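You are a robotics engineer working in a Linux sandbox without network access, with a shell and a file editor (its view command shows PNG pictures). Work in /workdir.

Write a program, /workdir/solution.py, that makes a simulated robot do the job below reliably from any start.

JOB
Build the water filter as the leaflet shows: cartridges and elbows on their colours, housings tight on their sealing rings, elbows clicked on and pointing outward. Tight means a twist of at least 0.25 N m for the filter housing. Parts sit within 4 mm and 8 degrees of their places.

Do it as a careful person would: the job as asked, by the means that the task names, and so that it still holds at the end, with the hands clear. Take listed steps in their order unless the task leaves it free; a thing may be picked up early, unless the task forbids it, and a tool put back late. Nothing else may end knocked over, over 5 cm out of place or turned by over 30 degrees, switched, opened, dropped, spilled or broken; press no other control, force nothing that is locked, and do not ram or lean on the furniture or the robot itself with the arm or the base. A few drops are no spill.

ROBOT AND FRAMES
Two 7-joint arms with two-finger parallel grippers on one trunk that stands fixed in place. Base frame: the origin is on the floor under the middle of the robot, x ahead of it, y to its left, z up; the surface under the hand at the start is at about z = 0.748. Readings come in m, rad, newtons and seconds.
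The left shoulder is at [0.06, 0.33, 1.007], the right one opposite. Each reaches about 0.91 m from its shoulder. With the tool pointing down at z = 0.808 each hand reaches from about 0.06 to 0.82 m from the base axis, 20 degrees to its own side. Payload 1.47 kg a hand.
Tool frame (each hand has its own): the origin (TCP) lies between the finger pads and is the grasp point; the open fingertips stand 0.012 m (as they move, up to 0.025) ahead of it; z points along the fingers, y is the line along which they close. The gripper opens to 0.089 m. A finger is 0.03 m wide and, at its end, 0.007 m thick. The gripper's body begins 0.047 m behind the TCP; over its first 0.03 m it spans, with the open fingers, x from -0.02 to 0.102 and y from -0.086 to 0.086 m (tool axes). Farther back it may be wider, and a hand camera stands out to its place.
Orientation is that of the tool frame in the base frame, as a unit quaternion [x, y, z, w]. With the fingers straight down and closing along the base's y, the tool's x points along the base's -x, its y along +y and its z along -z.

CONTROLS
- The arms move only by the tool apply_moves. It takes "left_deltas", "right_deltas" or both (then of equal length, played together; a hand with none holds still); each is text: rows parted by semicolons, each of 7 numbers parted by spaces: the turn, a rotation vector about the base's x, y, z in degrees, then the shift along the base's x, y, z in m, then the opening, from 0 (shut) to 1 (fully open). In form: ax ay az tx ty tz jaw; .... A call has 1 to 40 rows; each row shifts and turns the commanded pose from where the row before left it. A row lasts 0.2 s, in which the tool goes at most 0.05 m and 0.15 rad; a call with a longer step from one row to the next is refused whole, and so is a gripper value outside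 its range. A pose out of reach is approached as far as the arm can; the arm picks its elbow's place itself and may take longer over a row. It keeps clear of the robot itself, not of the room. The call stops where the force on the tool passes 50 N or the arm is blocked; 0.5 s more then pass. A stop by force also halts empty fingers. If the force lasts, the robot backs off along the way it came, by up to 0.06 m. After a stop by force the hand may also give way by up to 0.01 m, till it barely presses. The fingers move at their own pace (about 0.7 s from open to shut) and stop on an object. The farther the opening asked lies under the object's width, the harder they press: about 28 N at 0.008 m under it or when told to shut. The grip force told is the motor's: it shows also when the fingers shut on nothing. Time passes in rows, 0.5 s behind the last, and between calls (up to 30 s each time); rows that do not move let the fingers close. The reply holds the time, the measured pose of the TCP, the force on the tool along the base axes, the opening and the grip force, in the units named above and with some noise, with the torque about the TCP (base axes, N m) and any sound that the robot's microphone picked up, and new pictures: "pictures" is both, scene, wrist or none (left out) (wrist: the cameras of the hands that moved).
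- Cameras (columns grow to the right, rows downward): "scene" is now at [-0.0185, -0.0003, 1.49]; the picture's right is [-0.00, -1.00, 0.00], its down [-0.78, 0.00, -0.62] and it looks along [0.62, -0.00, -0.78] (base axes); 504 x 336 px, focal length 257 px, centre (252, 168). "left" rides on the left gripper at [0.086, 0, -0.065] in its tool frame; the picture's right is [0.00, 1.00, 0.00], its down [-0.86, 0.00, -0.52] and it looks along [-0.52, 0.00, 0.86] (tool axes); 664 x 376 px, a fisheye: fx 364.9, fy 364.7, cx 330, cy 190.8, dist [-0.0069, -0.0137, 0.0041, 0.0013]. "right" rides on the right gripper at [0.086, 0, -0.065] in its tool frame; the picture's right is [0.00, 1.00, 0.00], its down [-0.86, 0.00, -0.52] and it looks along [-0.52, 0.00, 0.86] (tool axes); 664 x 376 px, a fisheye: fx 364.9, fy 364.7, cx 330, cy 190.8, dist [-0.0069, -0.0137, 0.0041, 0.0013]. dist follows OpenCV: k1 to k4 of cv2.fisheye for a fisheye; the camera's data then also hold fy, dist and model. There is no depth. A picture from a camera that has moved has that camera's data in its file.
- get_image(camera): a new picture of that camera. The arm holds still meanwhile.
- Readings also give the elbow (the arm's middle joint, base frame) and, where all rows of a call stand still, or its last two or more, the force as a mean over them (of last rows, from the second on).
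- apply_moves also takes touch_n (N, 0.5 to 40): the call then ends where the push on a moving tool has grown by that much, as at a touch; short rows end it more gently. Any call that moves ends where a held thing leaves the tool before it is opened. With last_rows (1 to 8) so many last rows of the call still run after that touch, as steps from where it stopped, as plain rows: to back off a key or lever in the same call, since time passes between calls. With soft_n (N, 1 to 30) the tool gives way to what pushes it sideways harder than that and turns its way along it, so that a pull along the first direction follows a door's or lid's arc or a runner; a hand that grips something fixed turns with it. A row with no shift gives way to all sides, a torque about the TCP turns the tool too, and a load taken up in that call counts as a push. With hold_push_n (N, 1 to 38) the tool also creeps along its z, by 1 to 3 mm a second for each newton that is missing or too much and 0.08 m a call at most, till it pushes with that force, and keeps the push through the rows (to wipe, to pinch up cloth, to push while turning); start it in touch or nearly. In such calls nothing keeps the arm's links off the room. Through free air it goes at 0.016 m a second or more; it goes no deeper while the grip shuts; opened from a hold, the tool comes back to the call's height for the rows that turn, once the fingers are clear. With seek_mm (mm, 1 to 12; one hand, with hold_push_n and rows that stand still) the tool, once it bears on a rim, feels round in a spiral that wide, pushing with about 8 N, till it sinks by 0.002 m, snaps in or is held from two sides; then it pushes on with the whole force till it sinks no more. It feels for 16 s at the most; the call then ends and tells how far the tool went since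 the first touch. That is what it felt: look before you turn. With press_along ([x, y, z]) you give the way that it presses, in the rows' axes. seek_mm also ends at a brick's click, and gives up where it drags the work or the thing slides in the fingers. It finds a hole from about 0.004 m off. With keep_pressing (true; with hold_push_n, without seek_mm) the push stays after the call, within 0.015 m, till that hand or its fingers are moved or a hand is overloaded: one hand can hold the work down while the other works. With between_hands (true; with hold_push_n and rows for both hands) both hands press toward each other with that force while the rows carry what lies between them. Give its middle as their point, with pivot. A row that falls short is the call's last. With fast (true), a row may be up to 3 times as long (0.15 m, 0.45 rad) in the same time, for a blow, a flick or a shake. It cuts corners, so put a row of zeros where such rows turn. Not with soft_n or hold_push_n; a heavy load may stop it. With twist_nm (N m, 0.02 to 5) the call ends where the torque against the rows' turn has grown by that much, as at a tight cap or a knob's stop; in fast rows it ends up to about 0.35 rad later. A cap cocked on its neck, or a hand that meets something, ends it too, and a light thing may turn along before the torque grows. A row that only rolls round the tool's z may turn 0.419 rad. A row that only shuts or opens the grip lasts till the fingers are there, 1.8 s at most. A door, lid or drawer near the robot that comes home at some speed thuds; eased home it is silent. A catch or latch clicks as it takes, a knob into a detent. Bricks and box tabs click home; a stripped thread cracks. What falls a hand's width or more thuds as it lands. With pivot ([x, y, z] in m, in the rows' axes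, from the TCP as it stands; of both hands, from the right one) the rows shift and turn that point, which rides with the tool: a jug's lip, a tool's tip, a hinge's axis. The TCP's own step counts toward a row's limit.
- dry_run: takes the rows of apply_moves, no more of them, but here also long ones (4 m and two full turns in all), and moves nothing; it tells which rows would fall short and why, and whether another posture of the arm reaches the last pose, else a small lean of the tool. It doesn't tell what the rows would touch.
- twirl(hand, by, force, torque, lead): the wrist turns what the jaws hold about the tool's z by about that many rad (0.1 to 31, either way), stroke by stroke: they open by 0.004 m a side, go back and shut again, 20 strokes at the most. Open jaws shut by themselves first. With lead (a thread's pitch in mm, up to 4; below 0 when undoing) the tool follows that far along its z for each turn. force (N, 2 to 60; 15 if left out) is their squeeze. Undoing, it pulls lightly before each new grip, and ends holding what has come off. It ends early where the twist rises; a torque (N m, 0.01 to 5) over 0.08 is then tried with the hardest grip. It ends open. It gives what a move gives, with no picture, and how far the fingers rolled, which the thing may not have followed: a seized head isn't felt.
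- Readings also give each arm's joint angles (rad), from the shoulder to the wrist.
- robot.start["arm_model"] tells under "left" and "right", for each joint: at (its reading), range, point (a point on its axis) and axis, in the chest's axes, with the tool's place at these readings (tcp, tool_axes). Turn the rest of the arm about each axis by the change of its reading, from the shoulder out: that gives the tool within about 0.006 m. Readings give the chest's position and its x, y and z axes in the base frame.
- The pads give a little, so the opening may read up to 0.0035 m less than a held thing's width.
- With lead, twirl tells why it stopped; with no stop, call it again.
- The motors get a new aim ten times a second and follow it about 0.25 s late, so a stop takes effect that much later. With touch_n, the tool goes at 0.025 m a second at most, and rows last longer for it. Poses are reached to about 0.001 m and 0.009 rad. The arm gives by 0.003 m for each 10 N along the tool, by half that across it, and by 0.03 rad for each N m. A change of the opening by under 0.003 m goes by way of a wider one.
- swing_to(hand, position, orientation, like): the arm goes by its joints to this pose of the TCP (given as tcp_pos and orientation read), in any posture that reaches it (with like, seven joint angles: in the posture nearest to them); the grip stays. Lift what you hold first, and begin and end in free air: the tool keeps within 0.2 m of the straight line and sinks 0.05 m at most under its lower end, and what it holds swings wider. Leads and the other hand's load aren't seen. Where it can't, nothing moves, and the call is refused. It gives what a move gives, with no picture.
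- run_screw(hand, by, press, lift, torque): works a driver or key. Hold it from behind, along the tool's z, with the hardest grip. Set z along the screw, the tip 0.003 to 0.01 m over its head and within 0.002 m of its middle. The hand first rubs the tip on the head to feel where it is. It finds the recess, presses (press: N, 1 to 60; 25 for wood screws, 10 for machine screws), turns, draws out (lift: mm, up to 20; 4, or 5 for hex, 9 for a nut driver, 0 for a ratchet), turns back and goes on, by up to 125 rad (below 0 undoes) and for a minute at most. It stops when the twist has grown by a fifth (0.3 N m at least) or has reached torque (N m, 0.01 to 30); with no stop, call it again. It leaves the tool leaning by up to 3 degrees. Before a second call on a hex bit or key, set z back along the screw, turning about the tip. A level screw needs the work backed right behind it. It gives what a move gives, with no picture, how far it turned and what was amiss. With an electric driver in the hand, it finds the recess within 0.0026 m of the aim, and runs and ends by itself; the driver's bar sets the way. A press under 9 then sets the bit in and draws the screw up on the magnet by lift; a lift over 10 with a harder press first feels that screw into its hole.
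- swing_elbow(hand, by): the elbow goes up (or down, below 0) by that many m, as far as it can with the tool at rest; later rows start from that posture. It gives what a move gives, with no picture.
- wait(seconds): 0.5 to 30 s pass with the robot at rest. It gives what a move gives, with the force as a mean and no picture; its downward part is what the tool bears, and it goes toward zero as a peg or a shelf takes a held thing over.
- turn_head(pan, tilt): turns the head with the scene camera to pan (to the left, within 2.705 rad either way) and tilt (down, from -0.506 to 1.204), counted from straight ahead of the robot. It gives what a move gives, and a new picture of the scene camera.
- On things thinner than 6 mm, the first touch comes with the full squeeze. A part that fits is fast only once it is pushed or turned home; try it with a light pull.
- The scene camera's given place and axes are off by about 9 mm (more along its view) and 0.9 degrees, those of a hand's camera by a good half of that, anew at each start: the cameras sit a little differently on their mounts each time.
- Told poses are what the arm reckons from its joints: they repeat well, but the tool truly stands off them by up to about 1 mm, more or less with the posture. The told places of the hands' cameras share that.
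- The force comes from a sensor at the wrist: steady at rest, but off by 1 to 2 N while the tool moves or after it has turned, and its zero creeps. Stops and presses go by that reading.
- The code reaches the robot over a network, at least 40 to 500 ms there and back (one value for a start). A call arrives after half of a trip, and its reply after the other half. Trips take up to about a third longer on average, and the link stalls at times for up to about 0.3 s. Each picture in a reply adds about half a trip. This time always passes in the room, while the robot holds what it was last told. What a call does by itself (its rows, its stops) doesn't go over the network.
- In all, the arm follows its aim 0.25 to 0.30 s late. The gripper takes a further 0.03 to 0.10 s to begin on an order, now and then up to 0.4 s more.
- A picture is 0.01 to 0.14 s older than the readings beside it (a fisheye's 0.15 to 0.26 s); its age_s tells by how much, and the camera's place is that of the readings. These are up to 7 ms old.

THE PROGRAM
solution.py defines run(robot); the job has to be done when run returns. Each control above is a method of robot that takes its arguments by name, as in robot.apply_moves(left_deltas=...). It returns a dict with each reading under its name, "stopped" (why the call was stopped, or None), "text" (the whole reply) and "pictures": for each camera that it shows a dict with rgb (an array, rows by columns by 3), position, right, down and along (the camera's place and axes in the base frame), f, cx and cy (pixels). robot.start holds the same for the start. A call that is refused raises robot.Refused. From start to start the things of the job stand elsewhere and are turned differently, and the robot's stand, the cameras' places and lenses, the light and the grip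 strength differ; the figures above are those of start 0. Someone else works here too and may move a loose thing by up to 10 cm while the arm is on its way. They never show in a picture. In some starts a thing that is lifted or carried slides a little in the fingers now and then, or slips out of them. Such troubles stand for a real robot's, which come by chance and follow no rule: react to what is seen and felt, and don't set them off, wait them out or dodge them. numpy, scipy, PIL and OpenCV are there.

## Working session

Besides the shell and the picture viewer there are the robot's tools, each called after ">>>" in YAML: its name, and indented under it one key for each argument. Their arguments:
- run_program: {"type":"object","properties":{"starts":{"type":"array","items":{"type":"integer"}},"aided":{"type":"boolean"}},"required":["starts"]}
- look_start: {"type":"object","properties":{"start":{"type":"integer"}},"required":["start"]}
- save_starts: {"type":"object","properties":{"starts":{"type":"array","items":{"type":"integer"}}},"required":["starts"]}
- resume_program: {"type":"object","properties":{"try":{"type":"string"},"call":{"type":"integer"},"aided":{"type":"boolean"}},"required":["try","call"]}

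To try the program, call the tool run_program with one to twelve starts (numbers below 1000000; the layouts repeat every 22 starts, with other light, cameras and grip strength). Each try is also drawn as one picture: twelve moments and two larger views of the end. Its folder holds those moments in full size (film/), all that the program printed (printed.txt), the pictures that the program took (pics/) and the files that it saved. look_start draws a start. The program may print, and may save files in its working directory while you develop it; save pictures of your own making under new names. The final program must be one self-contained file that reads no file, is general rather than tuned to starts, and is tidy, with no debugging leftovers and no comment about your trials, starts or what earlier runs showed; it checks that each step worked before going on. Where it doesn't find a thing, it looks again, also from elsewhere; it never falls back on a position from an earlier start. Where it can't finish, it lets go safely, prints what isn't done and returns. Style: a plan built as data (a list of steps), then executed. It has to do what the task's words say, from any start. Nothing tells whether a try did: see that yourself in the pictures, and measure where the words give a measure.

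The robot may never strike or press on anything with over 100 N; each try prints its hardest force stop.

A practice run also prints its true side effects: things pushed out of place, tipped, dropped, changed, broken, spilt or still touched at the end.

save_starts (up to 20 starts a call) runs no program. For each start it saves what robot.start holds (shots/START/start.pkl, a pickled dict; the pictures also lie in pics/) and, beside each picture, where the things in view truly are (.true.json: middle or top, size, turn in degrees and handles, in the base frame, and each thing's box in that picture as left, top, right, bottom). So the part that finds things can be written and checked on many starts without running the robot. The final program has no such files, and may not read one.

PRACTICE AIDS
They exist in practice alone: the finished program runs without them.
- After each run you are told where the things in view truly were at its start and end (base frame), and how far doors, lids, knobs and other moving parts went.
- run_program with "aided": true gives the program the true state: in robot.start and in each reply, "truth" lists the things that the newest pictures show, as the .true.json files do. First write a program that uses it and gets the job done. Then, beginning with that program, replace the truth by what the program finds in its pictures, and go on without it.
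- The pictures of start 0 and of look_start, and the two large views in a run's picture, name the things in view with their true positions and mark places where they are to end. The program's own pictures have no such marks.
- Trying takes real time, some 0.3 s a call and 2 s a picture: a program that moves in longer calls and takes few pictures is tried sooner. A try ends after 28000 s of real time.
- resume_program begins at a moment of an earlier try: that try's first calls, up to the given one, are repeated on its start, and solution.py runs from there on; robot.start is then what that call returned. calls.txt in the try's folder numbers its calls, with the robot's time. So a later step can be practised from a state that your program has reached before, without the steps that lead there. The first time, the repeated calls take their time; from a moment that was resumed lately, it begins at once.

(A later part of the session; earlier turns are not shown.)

```bash
cd /workdir; cat src/30_vision.py src/40_search.py
```

```text
# ---------------------------------------------------------------------------
# Pictures, and fitting the outline of a shape to them
# ---------------------------------------------------------------------------

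# Bounds on log(red / blue), on log(green / the other two) and on log(brightness / white).
COLOURS = {"white": ((-0.1, 0.22), (-0.06, 0.065), (-1.25, 9)),
           "pale": ((-0.33, 0.22), (-0.06, 0.06), (-1.4, 9)),
           "grey": ((-0.25, 0.22), (-0.12, 0.065), (-9, 9)),
           "blue": ((-9, -0.5), (-9, 9), (-9, 9)),
           "bluish": ((-9, -0.3), (-9, 9), (-9, 9)),
           "red": ((0.45, 9), (-9, -0.18), (-9, 9)),
           "green": ((-0.35, 0.1), (0.06, 9), (-1.4, 9)),
           "wood": ((0.25, 0.9), (-0.08, 0.15), (-9, 9))}
COLOUR_BLUR = (0.12, 0.04, 0.5)
SLANTS = 8


@dataclass
class Camera:
    """What is learnt about a hand's camera: how it sits on its mount and how it shows white."""
    mount: np.ndarray = field(default_factory=pose)
    white: np.ndarray = field(default_factory=lambda: np.full(3, 170.0))


class View:
    """A picture of a hand's fisheye camera."""

    def __init__(self, picture, tool, width, camera):
        left, _, right = np.linalg.svd(
            np.column_stack([picture["right"], picture["down"], picture["along"]]))
        self.told = pose(left @ right, picture["position"])
        self.focal = np.array([picture["f"], picture["fy"]])
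        self.centre = np.array([picture["cx"], picture["cy"]])
        self.lens = np.r_[picture["dist"][::-1], 1]
        self.image = cv2.GaussianBlur(np.asarray(picture["rgb"], np.float32), (0, 0), 0.8)
        self.tool, self.width = tool, width
        self.set_camera(camera)

    def set_camera(self, camera):
        self.frame, self.white = self.told @ camera.mount, camera.white
        self.eye = self.frame[:3, 3]
        self.open = np.zeros(self.image.shape[:2], np.float32)
        self.open[4:-4, 4:-4] = 1
        for solid in finger_solids(self.width):
            corners = np.array(list(itertools.product((-1, 1), repeat=3))) * (solid.half + 0.0008)
            pixels = self.project(carry(self.tool @ solid.frame, corners))
            cv2.fillConvexPoly(self.open, cv2.convexHull(pixels.round().astype(np.int32)), 0)

    def pixels(self, points):
        """Where points, given in the camera's frame, show in the picture."""
        across = np.maximum(np.hypot(points[..., 0], points[..., 1]), 1e-9)
        angle = np.arctan2(across, points[..., 2])
        scale = angle * np.polyval(self.lens, angle ** 2) / across
        return points[..., :2] * scale[..., None] * self.focal + self.centre

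    def project(self, points):
        return self.pixels(carry(inverse(self.frame), points))

    def shows(self, points, hiders=()):
        shown = sample(self.open, self.project(points)) > 0.9
        return shown & ~hidden(points, self.eye, hiders)

    def likeness(self, colour, pixels):
        """From 0 to 1, how well the picture has that colour at the pixels."""
        if colour == "dark line":
            grey = np.log(self.image.mean(2) + 4)
            dip = cv2.morphologyEx(grey, cv2.MORPH_BLACKHAT, np.ones((21, 21)))
            return np.clip(sample(dip, pixels) / 0.3 - 0.7, 0, 1)
        red, green, blue = np.moveaxis(np.log(sample(self.image, pixels) / self.white + 0.02), -1, 0)
        traits = (red - blue, green - (red + blue) / 2, (red + green + blue) / 3)
        return np.prod([np.clip(np.minimum(trait - low, high - trait) / blur + 0.5, 0, 1)
                        for trait, (low, high), blur in zip(traits, COLOURS[colour], COLOUR_BLUR)],
                       axis=0)

    def edges_near(self):
        """For each slant of an edge, a map from 0 to 1 of whether one lies near a pixel."""
        right, down = (cv2.Sobel(self.image, -1, dx, 1 - dx, scale=1 / 8) for dx in (1, 0))
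        slopes = [length(right * np.cos(angle) + down * np.sin(angle)).astype(np.float32)
                  for angle in np.arange(SLANTS) * np.pi / SLANTS]
        scale = np.sqrt(self.image.mean(2) + 20)
        maps = [np.clip((slope - slopes[k - SLANTS // 2]) / scale / 0.4 - 0.25, 0, 1) * self.open
                for k, slope in enumerate(slopes)]
        return np.array([cv2.GaussianBlur(cv2.dilate(m, np.ones((4, 4))), (0, 0), 1.5) for m in maps])


def sample(image, pixels):
    rows = pixels.astype(np.float32).reshape(-1, pixels.shape[-2], 2)
    values = cv2.remap(image, rows, None, cv2.INTER_LINEAR, borderMode=cv2.BORDER_REPLICATE)
    return values.reshape(pixels.shape[:-1] + image.shape[2:])


RAY_STEPS = np.r_[0.001, np.arange(0.002, 0.03, 0.002), np.arange(0.03, 0.15, 0.008)]


def hidden(points, eye, solids):
    """Which of the points have a solid between them and the eye."""
    result = np.zeros(len(points), bool)
    toward = unit(eye - points)
    for solid in solids:
        offset = solid.frame[:3, 3] - points
        near = ~result & (length(np.cross(offset, toward)) < solid.size)
        if near.any():
            steps = np.minimum(RAY_STEPS, length(eye - points[near])[:, None])
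            rays = points[near, None] + toward[near, None] * steps[..., None]
            result[near] = (solid.distance(rays) < -0.0004).any(1)
    return result


@dataclass
class Sight:
    """A shape as one view should show it; place(x) is its pose in the camera's frame."""
    view: View
    shape: object
    place: object
    hiders: tuple = ()
    masked: bool = True

    def outline(self, x):
        """The visible edge points in the shape's frame, with their pixels and normals."""
        frame = self.place(x)
        eye = inverse(frame)[:3, 3]
        places, directions, girths = np.hsplit(self.shape.edges, [3, 6])
        toward = eye - places
        toward -= directions * (toward * directions).sum(1, keepdims=True)
        sine = np.minimum(np.abs(girths) / (length(toward)[:, None] + 1e-9), 1)
        points = (places + girths * np.sqrt(1 - sine ** 2) * np.cross(directions, unit(toward))
                  + np.abs(girths) * sine * unit(toward))
        pixels = self.view.pixels(carry(frame, points))
        keep = (sine[:, 0] < 0.9) & (pixels > 4).all(1)
        keep &= (pixels < np.array(self.view.open.shape[::-1]) - 5).all(1)
        if self.masked:
            keep &= sample(self.view.open, pixels) > 0.9
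        keep[keep] = ~hidden(points[keep], eye, self.shape.solids)
        keep[keep] = ~hidden(carry(self.view.frame @ frame, points[keep]), self.view.eye,
                             self.hiders)
        points, pixels = points[keep], pixels[keep]
        along = unit(self.view.pixels(carry(frame, points + 1e-4 * directions[keep])) - pixels)
        self.kept = keep  # DEV
        return points, pixels, along[:, ::-1] * (1, -1)

    def match(self, x, reach):
        """Look for an edge of the picture within reach pixels of each outline point."""
        self.points, self.pixels, self.normals = self.outline(x)
        self.offsets = self.weights = np.zeros(len(self.points))
        if len(self.points) == 0:
            return
        steps = np.arange(-reach - 1.5, reach + 1.6, 0.5)
        centres = self.pixels[:, None] + self.normals[:, None] * steps[:, None]
        aside = 1.5 * self.normals[:, None, ::-1] * (1, -1)
        left, middle, right = (sample(self.view.image, centres + k * aside) for k in (-1, 0, 1))
        profile = (left + middle + right) / 3
        across = length(profile[:, 2:] - profile[:, :-2])
        along = length(right - left)[:, 1:-1] / 3
        strength = np.maximum(across - along, 0) / np.sqrt(profile[:, 1:-1].mean(2) + 20)
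        peaks = (across[:, 1:-1] >= across[:, 2:]) & (across[:, 1:-1] > across[:, :-2])
        merit = peaks * np.sqrt(strength[:, 1:-1]) * np.exp(-(steps[2:-2] / reach) ** 2)
        rows, best = np.arange(len(merit)), merit.argmax(1)
        before, top, after = (across[rows, best + k] for k in range(3))
        fraction = (before - after) / np.minimum(before - 2 * top + after, -1e-6) / 2
        self.offsets = steps[best + 2] + 0.5 * np.clip(fraction, -1, 1)
        self.weights = np.clip(strength[rows, best + 1] / 0.4 - 0.25, 0, 1) * peaks[rows, best]

    def misses(self, x):
        moved = self.view.pixels(carry(self.place(x), self.points)) - self.pixels
        return (moved * self.normals).sum(1) - self.offsets


def align(sights, spread, reaches=(8, 5, 3, 2), start=None):
    """Find the x, expected within spread of zero, that lays the outlines on the pictures.

    Returns x and the share of the outline that has an edge of the picture under it."""
    spread = np.array(spread, float)
    x = np.zeros(len(spread)) if start is None else np.array(start, float)

    def misses(at):
        return np.concatenate([sight.misses(at) for sight in sights])

    for reach in reaches:
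        for sight in sights:
            sight.match(x, reach)
        weights = np.concatenate([sight.weights for sight in sights])
        if len(weights) < 8:
            return x, 0.0
        miss = misses(x)
        slopes = np.column_stack([(misses(x + 1e-3 * step) - miss) / 1e-3
                                  for step in np.diag(spread)])
        change = np.zeros(len(x))
        for tolerance in reach * np.array([1, 0.6, 0.4, 0.3, 0.25]):
            left = miss + slopes @ change
            trust = weights / (1 + (left / tolerance) ** 2)
            change = -np.linalg.solve((slopes.T * trust) @ slopes + np.eye(len(x)),
                                      slopes.T @ (trust * miss) + x / spread)
        x = x + change * spread
    return x, float(np.mean(weights * np.exp(-(misses(x) / 1.3) ** 2)))


# ---------------------------------------------------------------------------
# Finding things in the pictures
# ---------------------------------------------------------------------------

CELL = 0.004


def grid(xs, ys, step=CELL):
    x, y = np.meshgrid(np.arange(xs[0], xs[1] + 1e-9, step), np.arange(ys[0], ys[1] + 1e-9, step),
                       indexing="ij")
    return np.stack([x, y, 0 * x], axis=-1)


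def colour_share(colour, views, points, hiders=()):
    """How well the views that show the points agree that they have the colour."""
    total, count = 0, 1e-6
    for view in views:
        pixels = view.project(points)
        shown = view.shows(points, hiders) if hiders else sample(view.open, pixels) > 0.9
        total, count = total + shown * view.likeness(colour, pixels), count + shown
    return total / count


def unexplained(colour, views, points, known):
    """Like colour_share, but a view has no say where a known solid may give it that colour."""
    total, count = 0, 0.2
    for view in views:
        pixels = view.project(points)
        shown = sample(view.open, pixels) > 0.9
        likeness = shown * view.likeness(colour, pixels)
        for solid in known:
            asked = shown & (likeness > 0.1)
            shown[asked] = ~solid.in_line(view.eye, points[asked])
        total, count = total + shown * likeness, count + shown
    return total / count


def shade_of(views, points, hiders):
    """The logarithm of how bright the points look, compared with white."""
    near = nearest_views(views, points[-1], hiders) or views
    return np.log(np.quantile([sample(view.image, view.project(points)) / view.white
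                               for view in near], 0.7))


def patch(colour, views, points):
    """The corners of the rectangle round the largest patch of a colour on a level grid."""
    labels, _ = ndimage.label(ndimage.binary_opening(colour_share(colour, views, points) > 0.5,
                                                     iterations=2))
    if not labels.any():
        return None
    largest = points[labels == np.bincount(labels[labels > 0]).argmax()]
    corners = cv2.boxPoints(cv2.minAreaRect(largest[:, :2].astype(np.float32)))
    return np.column_stack([corners, largest[:4, 2]])


def slab(corners, thickness):
    """The solid under a level rectangle; its x lies along the longer side."""
    short, long = sorted(np.diff(corners[:3], axis=0), key=length)
    frame = shift(corners.mean(0) - Z * thickness / 2) @ turn(Z * heading(long))
    return Solid(frame, np.array([length(long), length(short), thickness]) / 2)


def blobs(strength, core, count):
    """The cells of a map where a thing with these core points, turned any way, may be."""
    radii = length(core[:, :2] - core[:, :2].mean(0)) / CELL
    size = int(radii.max()) + 3
    distances = np.hypot(*np.mgrid[-size:size + 1, -size:size + 1])
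    bands = [np.exp(-(distances - radius) ** 2 / 2) for radius in radii]
    response = cv2.filter2D(strength, -1, np.mean([band / band.sum() for band in bands], axis=0),
                            borderType=cv2.BORDER_CONSTANT)
    response -= 0.9 * cv2.GaussianBlur(response, (0, 0), size + 5)
    peaks = (response == ndimage.maximum_filter(response, size + 3)) & (response > 0.04)
    return [tuple(cell) for cell in np.argwhere(peaks)[np.argsort(-response[peaks])[:count]]]


def best_shift(kind, colour, frame, views, shifts, hiders):
    """The rating and pose of the shift that has the right colour and the most edges near."""
    share = colour_share(colour, views, carry(frame, kind.core) + shifts[:, None]).mean(1)
    likely = share >= 0.7 * share.max()
    shape, shifts = kind.shape, shifts[likely]
    total, count = np.zeros(len(shifts)), 15
    for view in views:
        seen = inverse(view.frame) @ frame
        points, _, normals = Sight(view, shape, lambda _: seen, hiders).outline(None)
        every = len(shape.edges) // 70 + 1
        slants = np.round(heading(normals[::every].T) / np.pi * SLANTS).astype(int) % SLANTS
        pixels = view.project(carry(frame, points[::every]) + shifts[:, None]).round().astype(int)
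        pixels = np.clip(pixels, 0, np.array(view.open.shape[::-1]) - 1)
        total += view.edges_near[slants, pixels[..., 1], pixels[..., 0]].sum(1)
        count += len(slants)
    total *= np.sqrt(share[likely])
    return total.max() / count, shift(shifts[total.argmax()]) @ frame


def refine(shape, frame, views, spread, hiders=(), reaches=(6, 4, 3, 2), pivot=None, tries=0):
    """Fit a pose to the views; spread is its doubt along and about the axes of the pivot.

    With tries, the fit is also begun from that many scattered poses, and again round the best."""
    pivot = shift(carry(frame, shape.edges[:, :3].mean(0))) if pivot is None else pivot
    rest = inverse(pivot) @ frame
    sights = [Sight(view, shape, lambda x, seen=inverse(view.frame) @ pivot: seen @ nudge(x) @ rest,
                    hiders) for view in views]
    x, score = align(sights, spread, reaches)
    scatter = np.random.default_rng(0).normal(size=(tries, 6)) * spread
    for offsets in (scatter * np.linspace(0.3, 1.8, tries)[:, None], 0.3 * scatter[::4]):
        fits = [(x, score)] + [align(sights, spread, reaches, x + offset) for offset in offsets]
        x, score = max(fits, key=lambda fit: fit[1] - 0.03 * np.log(6 + length(fit[0] / spread) ** 2))
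    return score, pivot @ nudge(x) @ rest


RESTING = (0.01, 0.01, 0.001, 0.015, 0.015, 0.3)


def rate(kind, colour, frame, views, hiders, spread=RESTING, **options):
    """Refine a pose, and rate it from 0 to 1 by outline and colour."""
    score, frame = refine(kind.shape, frame, views, spread, hiders, **options)
    share = colour_share(colour, views, carry(frame, kind.core), hiders)
    return score * min(1, 0.2 + np.quantile(share, 0.5) * 1.2), frame


def search(kind, colour, views, floor, hiders=(), count=6):
    """Rated poses, best first, of a thing resting somewhere on a grid of floor points."""
    reach = 0.01 + 0.3 * length(kind.shape.edges[:, :3] - kind.core.mean(0)).max()
    shifts = grid((-reach, reach), (-reach, reach)).reshape(-1, 3)
    guesses = []
    for rest, angles in kind.rests:
        core = carry(rest, kind.core)
        centre = core.mean(0)
        points = floor + Z * np.quantile(core[:, 2], 0.75)
        strength = unexplained(colour, views, points, hiders) ** 2 * (floor[..., 2] > 0)
        for cell in blobs(strength, core, count):
            near = nearest_views(views, points[cell], hiders)
            frames = [shift(floor[cell]) @ turn(Z * angle) @ shift(centre * (-1, -1, 0)) @ rest
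                      for angle in angles]
            tried = [best_shift(kind, colour, frame, near[:2], shifts, hiders)
                     for frame in frames if near]
            guesses += [(*guess, near) for guess in best_first(tried)[:2]]
    return best_first(rate(kind, colour, frame, near, hiders)
                      for _, frame, near in best_first(guesses)[:2 * count])


def nearest_views(views, point, hiders, count=3):
    showing = [view for view in views if view.shows(point[None], hiders)[0]]
    return sorted(showing, key=lambda view: length(view.eye - point))[:count]


def best_first(rated):
    return sorted(rated, key=lambda item: -item[0])
```

```bash
cd /workdir; cat src/50_arm.py src/60_scene.py
```

```text
# ---------------------------------------------------------------------------
# One arm: its moves, its reach and the room it takes
# ---------------------------------------------------------------------------

FULL_OPENING = 0.0887
DOWN = pose(np.diag([1.0, -1, -1]))     # fingers down, camera on the side away from the robot
CAMERA = pose([[-0.00061, -0.85592, -0.5171], [1, -0.0005, -0.00036], [0, -0.5171, 0.85592]],
              (0.08658, -0.00018, -0.06483))
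ARM_LENGTH, WRIST_BACK, WRIST_ASIDE = 0.643, 0.247, 0.076


class Setback(Exception):
    """A step did not work out; the text says what was seen or felt."""


class Hand:
    def __init__(self, robot, side):
        self.robot, self.side = robot, side
        self.sign = 1 if side == "left" else -1
        self.shoulder = np.array(robot.start["chest position"]) + (0.06, 0.33 * self.sign, 0)
        self.parking = shift((0.3, 0.42 * self.sign, 1.05)) @ DOWN
        self.camera = Camera()
        self.read(robot.start)
        self.aim, self.opening = self.tool, self.width      # what the arm was last told
        self.shunned = []       # tool poses at which something went wrong

    def read(self, reply):
        def reading(name):
            return np.array(reply[f"{self.side}_{name}"])

        self.tool = pose(Rotation.from_quat(reading("orientation")).as_matrix(), reading("tcp_pos"))
        self.width = float(reading("width"))
        self.stopped, self.heard = reply.get("stopped"), str(reply.get("heard", ""))
        self.emptied = "left the" in (self.stopped or "")
        self.reply = reply  # DEV

    def rows(self, poses):
        jaw = min(1, self.opening / FULL_OPENING)
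        rows = [np.r_[turn_between(old, new) / DEG, new[:3, 3] - old[:3, 3], jaw]
                for old, new in zip(poses, poses[1:])]
        return {f"{self.side}_deltas": ";".join(" ".join(f"{value:.6f}" for value in row)
                                                for row in rows)}

    def play(self, poses, **options):
        """Go through the poses, one a row; returns why the move stopped early, if it did."""
        for first in range(0, len(poses), 40):
            aims = [self.aim, *poses[first:first + 40]]
            try:
                self.read(self.robot.apply_moves(**self.rows(aims), **options))
            except self.robot.Refused as refusal:
                raise Setback(f"a move was refused: {refusal}") from refusal
            last = aims[-1]
            share = 1 if self.stopped or "hold_push_n" in options or apart(self.tool, last) > 0.0015 else 0.2
            self.aim = (shift(share * (self.tool - last)[:3, 3])
                        @ turn_about(last[:3, 3], share * turn_between(last, self.tool)) @ last)
            if self.stopped:
                break
        return self.stopped

    def lean_and_roll(self, tools):
        """The tool's lean as a rotation vector, the arm's heading and the roll counted from it."""
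        axis = np.cross(-Z, tools[..., :3, 2])
        lean = unit(axis) * np.arctan2(length(axis), -tools[..., 2, 2])[..., None]
        outward = heading((tools[..., :3, 3] - 0.1 * tools[..., :3, 2] - self.shoulder).T)
        front = Rotation.from_rotvec(-lean).apply(tools[..., :3, 0].copy())
        return lean, outward, wrap(heading(front.T) - outward)

    def stretch(self, start, end, pace=1.0):
        """Poses from start to end that ease in and out and never wind the wrist past its back."""
        ends = np.array([np.r_[tool[:3, 3], lean, outward + roll] for tool in (start, end)
                         for lean, outward, roll in [self.lean_and_roll(tool)]])
        change = ends[1] - ends[0]
        count = int(max(length(change[:3]) / 0.045, length(change[3:]) / 0.12) / pace)
        steps = np.cumsum([0.5] + [1] * count + [0.5, 0.2])
        return [nudge(at[:6]) @ turn(Z * at[6]) @ DOWN
                for at in ends[0] + np.outer(steps / steps[-1], change)]

    def path(self, stations, pace=1.0):
        return [step for start, end in zip(stations, stations[1:])
                if not np.allclose(start, end, atol=1e-5) for step in self.stretch(start, end, pace)]

    def go(self, *stations, pace=1.0, within=0.03):
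        """Move through free air and come to rest that near the last station."""
        goal = stations[-1]
        if self.play(self.path([self.aim, *stations], pace) + [goal] * 2):
            raise Setback(f"the {self.side} hand {self.stopped}")
        if 0.0015 < apart(self.tool, goal) < 0.008:
            self.play([goal] * 3)
        if apart(self.tool, goal) > within:
            self.shunned.append(goal)
            raise Setback(f"the {self.side} arm fell short of a pose")

    def feel(self, goal, force, step=0.002):
        """Move in a straight line until the force grows by that much; returns whether it did."""
        offset = goal[:3, 3] - self.aim[:3, 3]
        shares = np.linspace(1, 0, int(length(offset) / step) + 2)[1:]
        return bool(self.play([shift(-share * offset) @ goal for share in shares] + [goal] * 2,
                              touch_n=force))

    def press(self, poses, force, **options):
        """Go through the poses while pushing straight down."""
        return self.play(poses, hold_push_n=force, press_along=[0, 0, -1], **options)

    def unwind(self):
        """Roll the wrist away from the end of its range, where its winding is in doubt."""
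        wrist = self.robot.start[f"{self.side}_joint angles"][6]
        self.play([turn_about(self.tool[:3, 3], -Z * self.sign * wrist * share) @ self.tool
                   for share in np.linspace(0, 0.15, 6)])

    def grip(self, opening):
        self.opening = max(0, opening)
        self.play([self.aim] * 2)

    def look(self):
        picture = self.robot.get_image(camera=self.side)["pictures"][self.side]
        dev_save(DEV["worker"])  # DEV
        return View(picture, self.tool, self.width, self.camera)

    def wrist(self, tools):
        """Where the forearm ends: behind the tool and beside its axis, toward the shoulder."""
        along = tools[..., :3, 2]
        behind = tools[..., :3, 3] - WRIST_BACK * along
        outward = unit((behind - self.shoulder) * (1, 1, 0))
        return behind - WRIST_ASIDE * unit(np.cross(along, np.cross(Z, outward)))

    def within_reach(self, tool):
        """The pose, drawn toward the shoulder as far as the length of the arm asks."""
        inward = 0.005 * unit((self.shoulder - tool[:3, 3]) * (1, 1, 0))
        while length(self.wrist(tool) - self.shoulder) > ARM_LENGTH:
            tool = shift(inward) @ tool
        return tool

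    def strain(self, tools):
        """0 for poses that the arm takes with ease, up to infinite for those beyond it."""
        wrist = self.wrist(tools)
        span = length(wrist - self.shoulder)
        lean, outward, roll = self.lean_and_roll(tools)
        inward = -(tools[..., 0, 2] * np.cos(outward) + tools[..., 1, 2] * np.sin(outward))
        loads = np.array([(span - 0.57) / (ARM_LENGTH - 0.57), (0.22 - span) / 0.08,
                          (0.2 - wrist[..., 0]) / 0.09, (np.abs(roll) - 60 * DEG) / (85 * DEG),
                          length(lean) / (66 * DEG), inward / 0.6,
                          (-self.sign * outward - 30 * DEG) / (25 * DEG)])
        dislike = sum(np.exp(-(((tools - tool) / (0.25, 0.25, 0.25, 0.06)) ** 2).sum((-2, -1)))
                      for tool in self.shunned)
        return np.where(loads.max(0) > 1, np.inf, (np.maximum(loads, 0) ** 2).sum(0) / 2 + dislike)

    def clearance(self, tools, spheres, solids):
        """For each pose, how far the spheres that ride with the tool keep from the solids."""
        centres = np.einsum("nij,mj->nmi", tools[:, :3, :3], spheres[:, :3]) + tools[:, None, :3, 3]
        centres = np.concatenate([centres, self.wrist(tools)[:, None]], axis=1)
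        radii, gaps = np.r_[spheres[:, 3], 0.06], np.full(centres.shape[:2], 0.05)
        for solid in solids:
            near = length(centres - solid.frame[:3, 3]) - radii - solid.size < gaps
            gaps[near] = np.minimum(gaps[near], solid.distance(centres[near]) - radii[near.nonzero()[1]])
        return gaps.min(1)


def hand_spheres(opening, width=None):
    """Spheres (x, y, z, radius) that fill the hand while it shuts from an opening to a width."""
    width = opening if width is None else width
    pad, tip, across = opening / 2, fingertip(width), np.linspace(-0.014, 0.014, 7)
    blocks = [(across, [width / 2 + 0.002], [tip - 0.002], [0.002]),
              (across, [pad + 0.005], fingertip(opening) - np.array([0.002, 0.01]), [0.002]),
              ([-0.01, 0, 0.01], [pad + 0.006], [tip - 0.022, tip - 0.032], [0.006]),
              ([-0.008, 0.008], [pad + 0.011], [tip - 0.047], [0.011]),
              ([-0.008, 0.008], [pad + 0.026], [tip - 0.061], [0.014]),
              ([0], [0.012, pad / 2 + 0.033], [-0.068], [0.021]),
              ([0.055, 0.088], [0.012], [-0.062, -0.085], [0.016]),
              ([0.06], [0.005], [-0.12], [0.025]),
              ([0], [0.02], [-0.105, -0.135], [0.04]),
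              ([0], [0.003], [-0.18, -0.22, -0.26], [0.045])]
    half = np.array([sphere for block in blocks for sphere in itertools.product(*block)])
    return np.vstack([half, half * (1, -1, 1, 1)])


# ---------------------------------------------------------------------------
# What is known of the workplace
# ---------------------------------------------------------------------------

TABLE_HEIGHT = 0.748
BASE_TOP = TABLE_HEIGHT + BOARD_HEIGHT + BASE_HEIGHT
WORKPLACE = ((0.2, 1.05), (-0.7, 0.75))
FOUND = 0.45        # the least rating at which a thing counts as seen
LOOSELY = (0.01, 0.01, 0.006, 0.2, 0.2, 0.3)


@dataclass(eq=False)
class Part:
    name: str
    kind: Kind
    colour: str
    shade: float = 0.0          # log(brightness / white), to tell grey parts apart
    frame: np.ndarray = None    # where it was last seen
    known: bool = False         # whether it is still there
    seat: np.ndarray = None     # its pose on the base, once it is there

    @property
    def middle(self):
        return carry(self.frame, Z * self.kind.height / 2)


class Scene:
    def __init__(self, parts):
        self.parts = parts
        self.base = self.board = self.leaflet = self.table = None
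        self.base_known = False

    def move_base(self, frame):
        self.base, self.base_known = levelled(frame, BASE_TOP), True
        for part in self.parts:
            if part.seat is not None:
                part.frame = self.base @ part.seat

    def hiders(self, without=None):
        """The solids that block the view; without is a part, or the kind of the base."""
        things = [(kind, frame) for kind, frame in ((BASE, self.base), (LEAFLET, self.leaflet))
                  if frame is not None and kind is not without]
        things += [(part.kind, part.frame) for part in self.parts if part.known and part is not without]
        return [solid.moved(frame) for kind, frame in things for solid in kind.shape.solids]

    def ground(self):
        return [box((0.15, 2), (-2, 2), (0, TABLE_HEIGHT)), BOARD.solids[0].moved(self.board)]

    def obstacles(self, without=None):
        solids = self.hiders(without)
        solids += [rail.moved(self.board) for rail in BOARD.solids[1:] if self.board is not None]
        return solids + [tube(part.kind.radius, 0, part.kind.height).moved(part.frame)
                         for part in self.parts
                         if part.known and part.kind is HOUSING and part is not without]

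    def floor(self, xs, ys):
        """A grid of the points on which things can rest, with z = 0 beyond the table."""
        points = grid(xs, ys)
        for solid in (self.table, BOARD.solids[0].moved(self.board),
                      BASE.shape.solids[0].moved(self.base)):
            level = solid.frame[2, 3]
            points[solid.distance(points * (1, 1, 0) + Z * level) < 0, 2] = level + solid.half[2]
        return points

    def free_spots(self, part, count=3):
        """Level places with room round them, in front of the robot where both hands reach."""
        floor = self.floor((0.28, 0.62), (-0.34, 0.34))
        heights = floor[..., 2]
        level = ndimage.maximum_filter(heights, 31, mode="constant", cval=9) == heights
        points = floor[level & (ndimage.minimum_filter(heights, 31) == heights) & (heights > 0)]
        room = distance_to(self.obstacles(part), points + 0.01 * Z)
        merit = np.minimum(room, 0.14) - 0.2 * length(points[:, :2] - (0.4, 0))
        spots = []
        for index in np.argsort(-merit):
            if room[index] > 0.065 and all(length(points[index] - spot) > 0.1 for spot in spots):
                spots.append(points[index])
        return spots[:count]

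    def find_base(self, views):
        floor = grid(*WORKPLACE) + Z * (TABLE_HEIGHT + BOARD_HEIGHT)
        rated = best_first(found for colour in ("blue", "bluish")
                           for found in search(BASE, colour, views, floor, count=5))
        log("base", np.array([r[0] for r in rated]))  # DEV
        if not rated or rated[0][0] < FOUND:
            raise Setback("the filter base was not seen")
        self.move_base(rated[0][1])

    def find_fixtures(self, views):
        floor = grid(*WORKPLACE) + Z * TABLE_HEIGHT
        table, board = patch("wood", views, floor), patch("green", views, floor + Z * BOARD_HEIGHT)
        leaflets = search(LEAFLET, "white", views, floor, self.hiders(LEAFLET), 3)
        if table is None or board is None or not leaflets or leaflets[0][0] < FOUND:
            raise Setback("the table, the board or the leaflet was not seen")
        self.table, self.leaflet = slab(table, 0.04), leaflets[0][1]
        frame = slab(board, 0).frame
        _, self.board = refine(BOARD, frame @ turn(Z * np.pi * (frame[0, 1] < 0)), views,
                               (0.01, 0.01, 1e-5, 1e-5, 1e-5, 0.05), reaches=(12, 8, 4, 2))

    def review(self, views):
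        """Give up the place of each loose part that the views should show there but do not."""
        for part in self.parts:
            if part.known and part.seat is None:
                hiders, core = self.hiders(part), carry(part.frame, part.kind.core)
                showing = [view for view in nearest_views(views, part.middle, hiders)
                           if view.shows(core, hiders).all() and length(view.eye - part.middle) < 0.48]
                if showing:
                    score, _ = rate(part.kind, part.colour, part.frame, showing, hiders)
                    log("review", part.name, score)  # DEV
                    part.known = score > 0.7 * FOUND

    def find_parts(self, views, region=WORKPLACE):
        """Look in the views for every part whose place is not known, the large ones first."""
        lost = sorted((part for part in self.parts if not part.known),
                      key=lambda part: (-part.kind.height, part.colour))
        for (kind, colour), alike in itertools.groupby(lost, lambda part: (part.kind, part.colour)):
            alike, frames, taken = list(alike), [], self.hiders()
            for score, frame in search(kind, colour, views, self.floor(*region), self.hiders(),
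                                       4 + 2 * len(alike)):
                free = np.median(distance_to(taken, carry(frame, kind.core))) > 0.001
                if score > FOUND and free and len(frames) < len(alike):
                    frames.append(frame)
                    taken.append(tube(kind.radius + 0.005, -0.02, kind.height + 0.02).moved(frame))
                    log("found", colour, kind.name, score, frame[:3, 3], frame[:3, 2])  # DEV
            shades = [shade_of(views, carry(frame, kind.core), self.hiders()) for frame in frames]
            misfit = np.subtract.outer([part.shade for part in alike], shades) ** 2
            for which, where in zip(*linear_sum_assignment(misfit)):
                alike[which].frame, alike[which].known = frames[where], True


MOUNT_SPREAD = (0.004, 0.004, 0.007, 0.007, 0.007, 0.007)


def fit_fingers(camera, views):
    """Learn a camera's mount from the fingers, which alone stay sharp in the mean of its views."""
    mean = copy.copy(views[0])
    mean.image = np.mean([view.image for view in views], axis=0)
    fingers = Sight(mean, finger_outline(mean.width), lambda x: inverse(CAMERA @ nudge(x[:6])),
                    masked=False)
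    starts = itertools.product((-0.006, 0, 0.006), (-0.006, 0, 0.006), (-0.009, 0, 0.009))
    mount, _ = max((align([fingers], MOUNT_SPREAD, (20, 14, 8, 4, 2), (*start, 0, 0, 0))
                    for start in starts), key=lambda fit: fit[1])
    camera.mount = nudge(mount)
    for view in views:
        view.set_camera(camera)
    return fingers, mount


def calibrate(camera, views, base):
    """Refine a camera's mount and learn its white on the base, whose pose is returned."""
    fingers, mount = fit_fingers(camera, views)
    sights = [Sight(view, BASE.shape,
                    lambda x, view=view: inverse(view.told @ nudge(x[:6])) @ base @ nudge(x[6:]))
              for view in views]
    x, score = align([fingers, *sights], MOUNT_SPREAD + (0.01, 0.01, 0.0005, 1e-4, 1e-4, 0.05),
                     (12, 8, 6, 4, 3, 2), np.r_[mount, np.zeros(6)])
    log("calibrate", mount * 1000, x * 1000, score)  # DEV
    base, camera.mount = base @ nudge(x[6:]), nudge(x[:6])
    spots = carry(base, WHITE_SPOTS)
    whites = np.vstack([sample(view.image, view.project(spots))[view.shows(spots)] for view in views])
    if score < 0.6 or len(whites) == 0:
        raise Setback("the filter base did not fit the pictures")
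    camera.white = np.median(whites, axis=0)
    for view in views:
        view.set_camera(camera)
    return base
```

```bash
cd /workdir; cat src/70_routes.py src/80_handling.py
```

```text
# ---------------------------------------------------------------------------
# Choosing grasps, and routes on which a part is set down and taken anew
# ---------------------------------------------------------------------------

SLACK = 0.01        # how much wider than a part the fingers open
HOVER = 0.045       # how far above a grasp the hand stops to look
REGRASP_COST = 2.0


@dataclass(eq=False)
class Grasp:
    """A pinch across a part's axis, with the fingers tilted against that axis."""
    tool: np.ndarray    # the tool's pose in the part's frame
    width: float
    fitting: bool       # whether the part can be fitted on the base when held like this
    cost: float


def pinch(width, tilt, on_part, on_pad, fitting, spin=0.0, cost=0.0):
    """The grasp that brings a point of the part to (x, distance from the tip) of the pads."""
    pad = np.array([on_pad[0], 0, fingertip(width) - on_pad[1]])
    tool = shift(on_part) @ turn(Z * spin) @ DOWN @ turn(Y * tilt) @ shift(-pad)
    return Grasp(tool, width, fitting, cost)


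def pinches(width, heights, depth, steepest, spin=0.0, aside=0.0, cost=0.0):
    """Grasps of all tilts. The steep ones reach only depth past the axis, for a lying part."""
    grasps = []
    for tilt in turns(15, -135, 136):
        cos, sin = np.cos(tilt), abs(np.sin(tilt))
        over = max(0, 0.016 * abs(cos) + 0.014 * sin - depth) * (abs(tilt) > 40 * DEG)
        grasps.append(pinch(width, tilt, (aside, 0, np.interp(cos, (-0.5, 0.5), heights)),
                            (over * np.sign(tilt) * cos, 0.014 - over * sin),
                            sin < np.sin(steepest), spin, cost))
    return grasps


def elbow_grasps():
    """An elbow is pinched by its cheeks, or between its back and the tip of its spout.

    To be fitted, it is held by its cheeks with the spout toward the camera."""
    for side, (height, cost) in itertools.product((0, np.pi), ((0.024, 0), (0.029, 1))):
        yield from pinches(0.02, [height] * 2, 0.008, 0 if side else 31 * DEG, side, 0, cost)
        for spin in (80 * DEG, 100 * DEG):
            yield from pinches(0.028, [height] * 2, 0.008, 0, side + spin, 0.004, cost + 0.5)


GRASPS = {
    ELBOW: list(elbow_grasps()),
    RING: [pinch(0.059, tilt, Z * RING.height / 2, (0.015 * tilt, 0.0075 - 0.009 * abs(tilt)), True)
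           for tilt in turns(15, -15, 16)],
    CARTRIDGE: pinches(0.0345, (0.02, 0.06), 0.0155, 46 * DEG),
    HOUSING: pinches(0.059, (0.025, 0.081), 0.02, 31 * DEG),
}
SCREWING_GRASPS = [pinch(0.059, tilt, Z * 0.084, (0, 0.014), True, cost=abs(tilt))
                   for tilt in turns(5, -25, 26)]


def backed(tools, distance):
    """The poses moved upward by that distance, as nearly as the gap between the fingers lets."""
    closing = tools[..., :3, 1]
    result = tools.copy()
    result[..., :3, 3] += distance * unit(Z - closing * closing[..., 2:])
    return result


def effort(hand, tools, width, rise, scene, part):
    """The cost of coming down from rise above each of the poses and gripping that width there."""
    stages = [backed(tools, distance) for distance in np.linspace(0, rise, 3 if rise else 1)]
    costs = np.max([hand.strain(stage) for stage in stages], axis=0)
    spheres = hand_spheres(width + SLACK, width)
    for solids, weight in ((scene.ground(), 0), (scene.obstacles(part), 3)):
        left = np.isfinite(costs)
        gaps = np.min([hand.clearance(stage[left], spheres, solids) for stage in stages], axis=0)
        costs[left] += np.where(gaps > 0.0003, weight * np.exp(-np.abs(gaps) / 0.006), np.inf)
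    return costs


class Station:
    """A pose of a part, with the best tool pose and its cost for each hand and grasp."""

    def __init__(self, hands, grasps, scene, part, frame, rise=HOVER):
        self.frame = frame  # DEV
        spins = np.array([turn(Z * spin) for spin in turns(10 if part.kind.round else 360)])
        tools = frame @ spins @ np.array([grasp.tool for grasp in grasps])[:, None]
        widths = np.array([grasp.width for grasp in grasps])
        costs = np.zeros((len(hands), *tools.shape[:2]))
        for (index, hand), width in itertools.product(enumerate(hands), set(widths)):
            alike = widths == width
            costs[index, alike] = effort(hand, tools[alike].reshape(-1, 4, 4), width, rise,
                                         scene, part).reshape(-1, len(spins))
        self.costs = costs.min(2) + [grasp.cost for grasp in grasps]
        self.tools = tools[np.arange(len(grasps)), costs.argmin(2)]


@dataclass
class Leg:
    """One carry of a part: the tool's poses where it is taken and where it is left."""
    hand: Hand
    grasp: Grasp
    start: np.ndarray
    end: np.ndarray
    last: bool


def stopovers(hands, grasps, scene, part):
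    return [Station(hands, grasps, scene, part, shift(spot) @ turn(Z * angle) @ rest)
            for spot in scene.free_spots(part)
            for rest, angles in part.kind.rests
            for angle in (turns(60) if len(angles) > 1 else angles)]


def first_leg(hands, scene, part, goals, rise):
    """The first leg of the cheapest route to one of the goals; with none, to any free spot."""
    grasps = GRASPS[part.kind]
    start = Station(hands, grasps, scene, part, part.frame)
    ends = [Station(hands, grasps, scene, part, goal, rise) for goal in goals]
    unfit = np.where([grasp.fitting for grasp in grasps], 0, np.inf)
    direct = onward = [end.costs + unfit for end in ends]
    if not goals or np.min(start.costs + direct) > 2 * REGRASP_COST:
        stops = stopovers(hands, grasps, scene, part)
        ends += stops
        onward = direct or [stop.costs for stop in stops]
        for _ in range(3 * bool(goals)):
            best = np.min(onward, axis=0)
            onward = direct + [stop.costs + REGRASP_COST + np.min(stop.costs + best) for stop in stops]
    totals = np.array([start.costs + costs for costs in onward])
    if not np.isfinite(totals).any():
        return None
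    end, hand, grasp = np.unravel_index(totals.argmin(), totals.shape)
    log("leg", part.name, hands[hand].side, "tilt", round(np.arctan2(grasps[grasp].tool[2, 0], -grasps[grasp].tool[2, 2]) / DEG), "w", grasps[grasp].width, "cost", start.costs[hand, grasp], ends[end].costs[hand, grasp], totals.min(), "to", ends[end].frame[:3, 3], ends[end].frame[:3, 2], end < len(goals))  # DEV
    return Leg(hands[hand], grasps[grasp], start.tools[hand, grasp], ends[end].tools[hand, grasp],
               end < len(goals))


def best_stroke(hands, scene, part, frame):
    """The hand, its first pose and the angle of a long and easy clockwise stroke on a housing."""
    strokes = []
    for hand, grasp in itertools.product(hands, SCREWING_GRASPS):
        tools = np.array([frame @ turn(Z * spin) @ grasp.tool for spin in turns(10)])
        costs = effort(hand, tools, grasp.width, HOVER, scene, part) + grasp.cost
        for count in range(4, 19, 2):
            worst = np.max([np.roll(costs, back) for back in range(count + 1)], axis=0)
            strokes.append((-worst.min() - 6 / count, hand, tools[worst.argmin()], count * 10 * DEG))
    merit, *stroke = best_first(strokes)[0]
    log("stroke", merit, stroke[0].side, angle_between(stroke[1][:3, 2], -Z) / DEG, stroke[2] / DEG)  # DEV
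    if np.isinf(merit):
        raise Setback(f"no hand can turn the {part.name}")
    return stroke


# ---------------------------------------------------------------------------
# Looking round, taking parts, carrying them and setting them down
# ---------------------------------------------------------------------------

TRAVEL_HEIGHT = 0.875       # whatever travels stays above the tallest loose part
LOOKING_DOWN = turn(-Y * 31 * DEG) @ DOWN
SURVEYS = [{"left": [(0.48, 0.36), (0.72, 0.36), (0.72, 0.12), (0.48, 0.12)],
            "right": [(0.48, -0.32), (0.72, -0.32), (0.72, -0.08), (0.48, -0.08)]},
           {"left": [(0.38, 0.48), (0.6, 0.5), (0.8, 0.46), (0.79, 0.22), (0.6, 0.2), (0.38, 0.16)],
            "right": [(0.38, -0.44), (0.6, -0.46), (0.8, -0.42), (0.79, -0.14), (0.6, -0.04),
                      (0.38, -0.14)]}]
CLOSE = (8, 5, 3, 2)        # how far, in pixels, edges are looked for in a close view
RING_PINCHES = (0.058, 0.063, 0.0575)   # light, and twice: a hard or one-sided pinch tips a ring
IN_HAND = {ELBOW: (0.002, 0.0007, 0.002, 0.02, 0.06, 0.2),
           RING: (0.002, 0.0007, 0.003, 0.15, 0.15, 0.001),
           CARTRIDGE: (0.002, 0.001, 0.002, 0.01, 0.04, 0.001),
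           HOUSING: (0.002, 0.001, 0.002, 0.01, 0.04, 0.001)}


def viewpoint(point, axes, distance):
    """The tool pose with those axes whose camera looks at the point from that distance."""
    return shift(point) @ axes @ shift(-carry(CAMERA, Z * distance))


class Handler:
    """Works with one hand at a time; the other waits at its parking place."""

    def __init__(self, robot, parts):
        self.hands = [Hand(robot, side) for side in ("left", "right")]
        self.scene = Scene(parts)
        self.hand = self.hands[1]
        self.held = None        # the part in the hand
        self.in_hand = None     # its pose in the tool's frame
        self.surveys = itertools.cycle(SURVEYS)

    def use(self, hand):
        if hand is not self.hand:
            self.travel(self.hand.parking)
            self.hand = hand

    def spheres(self):
        spheres = hand_spheres(max(self.hand.opening, self.hand.width))
        if self.held is None:
            return spheres
        kind = self.held.kind
        rims = np.vstack([circle(kind.radius, z, gap=1) for z in np.linspace(0, kind.height, 4)])
        return np.vstack([spheres, np.c_[carry(self.in_hand, rims[:, :3]), np.zeros(len(rims))]])

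    def travel(self, goal):
        """Go up, across at the lowest height that is clear, and down to the goal."""
        hand, spheres, solids = self.hand, self.spheres(), self.scene.obstacles(self.held)

        def raised(tool, level):
            lowest = np.min(carry(tool, spheres[:, :3])[:, 2] - spheres[:, 3])
            return hand.within_reach(shift(Z * max(0, level - lowest)) @ tool)

        for level in np.arange(TRAVEL_HEIGHT, 1.06, 0.02):
            stations = [raised(hand.tool, level), raised(goal, level)]
            across = np.array(stations + hand.path(stations, 0.5))
            if hand.clearance(across, spheres, solids).min() > 0.012:
                return hand.go(*stations, goal)
        raise Setback("no clear way was found for the hand")

    def look_from(self, tool):
        if self.held is None:
            self.hand.opening = FULL_OPENING
        self.travel(self.hand.within_reach(tool))
        return self.hand.look()

    def look_down(self, places, height=0.42):
        return [self.look_from(viewpoint((x, y, TABLE_HEIGHT), LOOKING_DOWN, height))
                for x, y in places]

    def get_to_know(self):
        """Look over the table with both hands, learn their cameras and find everything."""
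        scene, views, survey = self.scene, [], next(self.surveys)
        for hand in self.hands:
            self.use(hand)
            own = self.look_down(survey[hand.side])
            if not views:
                fit_fingers(hand.camera, own)
                scene.find_base(own)
            slanted = (turn(-Z * 20 * DEG * hand.sign) @ turn(-Y * 15 * DEG)
                       @ turn(-Z * 110 * DEG * hand.sign) @ DOWN)
            own.append(self.look_from(viewpoint(scene.base[:3, 3] + Y * 0.05 * hand.sign, slanted, 0.27)))
            scene.move_base(calibrate(hand.camera, own, scene.base))
            views += own
        scene.find_fixtures(views)
        scene.find_parts(views)

    def look_round(self, point):
        return self.look_down([(point[0] - 0.06, point[1] + 0.07 * side) for side in (-1, 1)], 0.34)

    def find_lost(self):
        """Look for the parts whose place is not known: nearby first, then all over the table."""
        scene = self.scene
        for part in scene.parts:
            if not part.known and part.frame is not None:
                x, y = part.middle[:2]
                self.use(self.hands[int(y < 0)] if abs(y) > 0.1 else self.hand)
                views = self.look_round(part.middle)
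                scene.review(views)
                scene.find_parts(views, ((x - 0.17, x + 0.17), (y - 0.2, y + 0.2)))
        views = []
        for survey in SURVEYS:
            for hand in sorted(self.hands, key=lambda hand: hand is not self.hand):
                if all(part.known for part in scene.parts):
                    return
                self.use(hand)
                views += self.look_down(survey[hand.side])
                scene.review(views)
                scene.find_parts(views)

    def confirm(self, part, view, spread=(0.003, 0.003, 0.001, 0.015, 0.015, 0.15)):
        """Refine a part's pose in a close view; returns how far it was from where it was thought."""
        before = part.middle
        score, frame = rate(part.kind, part.colour, part.frame, [view], self.scene.hiders(part),
                            spread, reaches=CLOSE, tries=32)
        log("confirm", part.name, score, 1000 * (frame[:3, 3] - part.frame[:3, 3]), turn_between(part.frame, frame) / DEG, truth_error(part, frame))  # DEV
        if score < FOUND:
            part.known = part.seat is not None
            raise Setback(f"the {part.name} was not seen where it was expected")
        part.frame = frame
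        return length(part.middle - before)

    def take(self, part, leg):
        self.use(leg.hand)
        hand, part.frame = self.hand, leg.start @ inverse(leg.grasp.tool)
        hand.opening = leg.grasp.width + SLACK
        self.travel(backed(leg.start, HOVER))
        if self.confirm(part, hand.look()) > 0.006:
            raise Setback(f"the {part.name} stood elsewhere than thought")
        goal = part.frame @ leg.grasp.tool
        self.reach_round(part, goal)
        for opening in RING_PINCHES if part.kind is RING else [0]:
            hand.grip(opening)
        if abs(hand.width - leg.grasp.width) > 0.004:
            part.known = part.seat is not None
            hand.shunned.append(goal)
            hand.grip(leg.grasp.width + SLACK)
            raise Setback(f"the fingers did not shut to the width of the {part.name}")
        self.held, self.in_hand = part, inverse(hand.tool) @ part.frame

    def reach_round(self, part, goal):
        self.hand.feel(goal, 5, 0.005)
        if apart(self.hand.tool, goal) > 0.003:
            part.known = part.seat is not None
            self.hand.shunned.append(goal)
            raise Setback(f"the fingers did not get round the {part.name}")

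    def inspect(self):
        """Measure how the part sits in the hand; returns the view."""
        hand, part = self.hand, self.held
        view = hand.look()
        frame, closing = hand.tool @ self.in_hand, hand.tool[:3, 1]
        front = unit(np.cross(closing, frame[:3, 2]))
        pads = pose(np.c_[front, closing, np.cross(front, closing)], carry(hand.tool, 0.013 * Z))
        score, part.frame = rate(part.kind, part.colour, frame, [view], (), IN_HAND[part.kind],
                                 reaches=CLOSE, pivot=pads, tries=120)
        change = inverse(hand.tool) @ part.frame @ inverse(self.in_hand)  # DEV
        log("inspect", part.name, score, 1000 * change[:3, 3], turn_between(pose(), change) / DEG, truth_error(part, part.frame))  # DEV
        if score < 0.75 * FOUND:
            raise Setback(f"the {part.name} was not made out between the fingers")
        self.in_hand = inverse(hand.tool) @ part.frame
        return view

    def tool_for(self, goal):
        """The tool pose that brings the held part to the goal; a round one keeps its spin."""
        frame = self.hand.tool @ self.in_hand
        if self.held.kind.round:
            tip = unit(np.cross(frame[:3, 2], goal[:3, 2])) * angle_between(frame[:3, 2], goal[:3, 2])
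            goal = pose((turn(tip) @ frame)[:3, :3], goal[:3, 3])
        return goal @ inverse(self.in_hand)

    def let_go(self):
        hand = self.hand
        self.held.frame, self.held = hand.tool @ self.in_hand, None
        hand.grip(hand.width + SLACK)
        hand.go(hand.within_reach(backed(hand.tool, HOVER)), pace=0.5)

    def set_down(self, goal, looking=True):
        self.travel(backed(goal @ inverse(self.in_hand), 0.025))
        if looking:
            self.inspect()
            self.hand.go(shift(Z * 0.008) @ self.tool_for(goal), within=0.006)
        part = self.held
        self.hand.feel(shift(-Z * 0.02) @ self.tool_for(goal), 2.5, 0.0015)
        self.let_go()
        if length(part.frame[:3, 3] - goal[:3, 3]) > 0.006:
            part.known = False
            raise Setback(f"the {part.name} did not meet the ground where it should")
        part.frame = shift(Z * (goal - part.frame)[2, 3]) @ part.frame

    def put_aside(self):
        """Set the held part down on a free spot, however it sits in the fingers."""
        grasp = Grasp(inverse(self.in_hand), self.hand.width, False, 0)
        stops = stopovers([self.hand], [grasp], self.scene, self.held)
        stop = min(stops, key=lambda stop: stop.costs[0, 0], default=None)
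        if stop is None or np.isinf(stop.costs[0, 0]):
            raise Setback(f"no place was found to set the {self.held.name} down")
        self.set_down(stop.tools[0, 0] @ self.in_hand, looking=False)

    def fetch(self, part, goals, rise):
        """Bring the part to rise above one of the goals, held so that it can be fitted."""
        for _ in range(6):
            leg = first_leg(self.hands, self.scene, part, goals, rise)
            if leg is None:
                self.make_room(part)
                continue
            self.take(part, leg)
            if leg.last:
                return self.travel(backed(leg.end, rise))
            self.set_down(leg.end @ inverse(leg.grasp.tool))
        raise Setback(f"no way was found to bring the {part.name} to the base")

    def make_room(self, part):
        """Move the nearest loose neighbour of a part out of the way."""
        loose = [other for other in self.scene.parts
                 if other.known and other.seat is None and other is not part]
        for other in sorted(loose, key=lambda other: length(other.middle - part.middle))[:3]:
            leg = first_leg(self.hands, self.scene, other, [], 0)
            if leg is not None:
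                self.take(other, leg)
                return self.set_down(leg.end @ inverse(leg.grasp.tool))
        raise Setback(f"the {part.name} cannot be gripped where it is")

    def choose(self, name, place):
        """The loose part of that name that is nearest to a place on the base."""
        loose = [part for part in self.scene.parts if part.name == name and part.known and part.seat is None]
        if not loose:
            raise Setback(f"no {name} was found")
        return min(loose, key=lambda part: length(part.middle - (self.scene.base @ place)[:3, 3]))

    def recover(self):
        """Get the hand empty, and find again whatever is not where it was thought."""
        hand, part, scene = self.hand, self.held, self.scene
        if part is not None and part.seat is not None:
            self.let_go()
        elif part is not None and (hand.emptied or hand.width < part.kind.radius):
            part.frame, part.known, self.held = hand.tool @ self.in_hand, False, None
        if not scene.base_known:
            scene.find_base(self.look_round(scene.base[:3, 3]))
        if self.held is not None:
            self.put_aside()
        self.find_lost()
```

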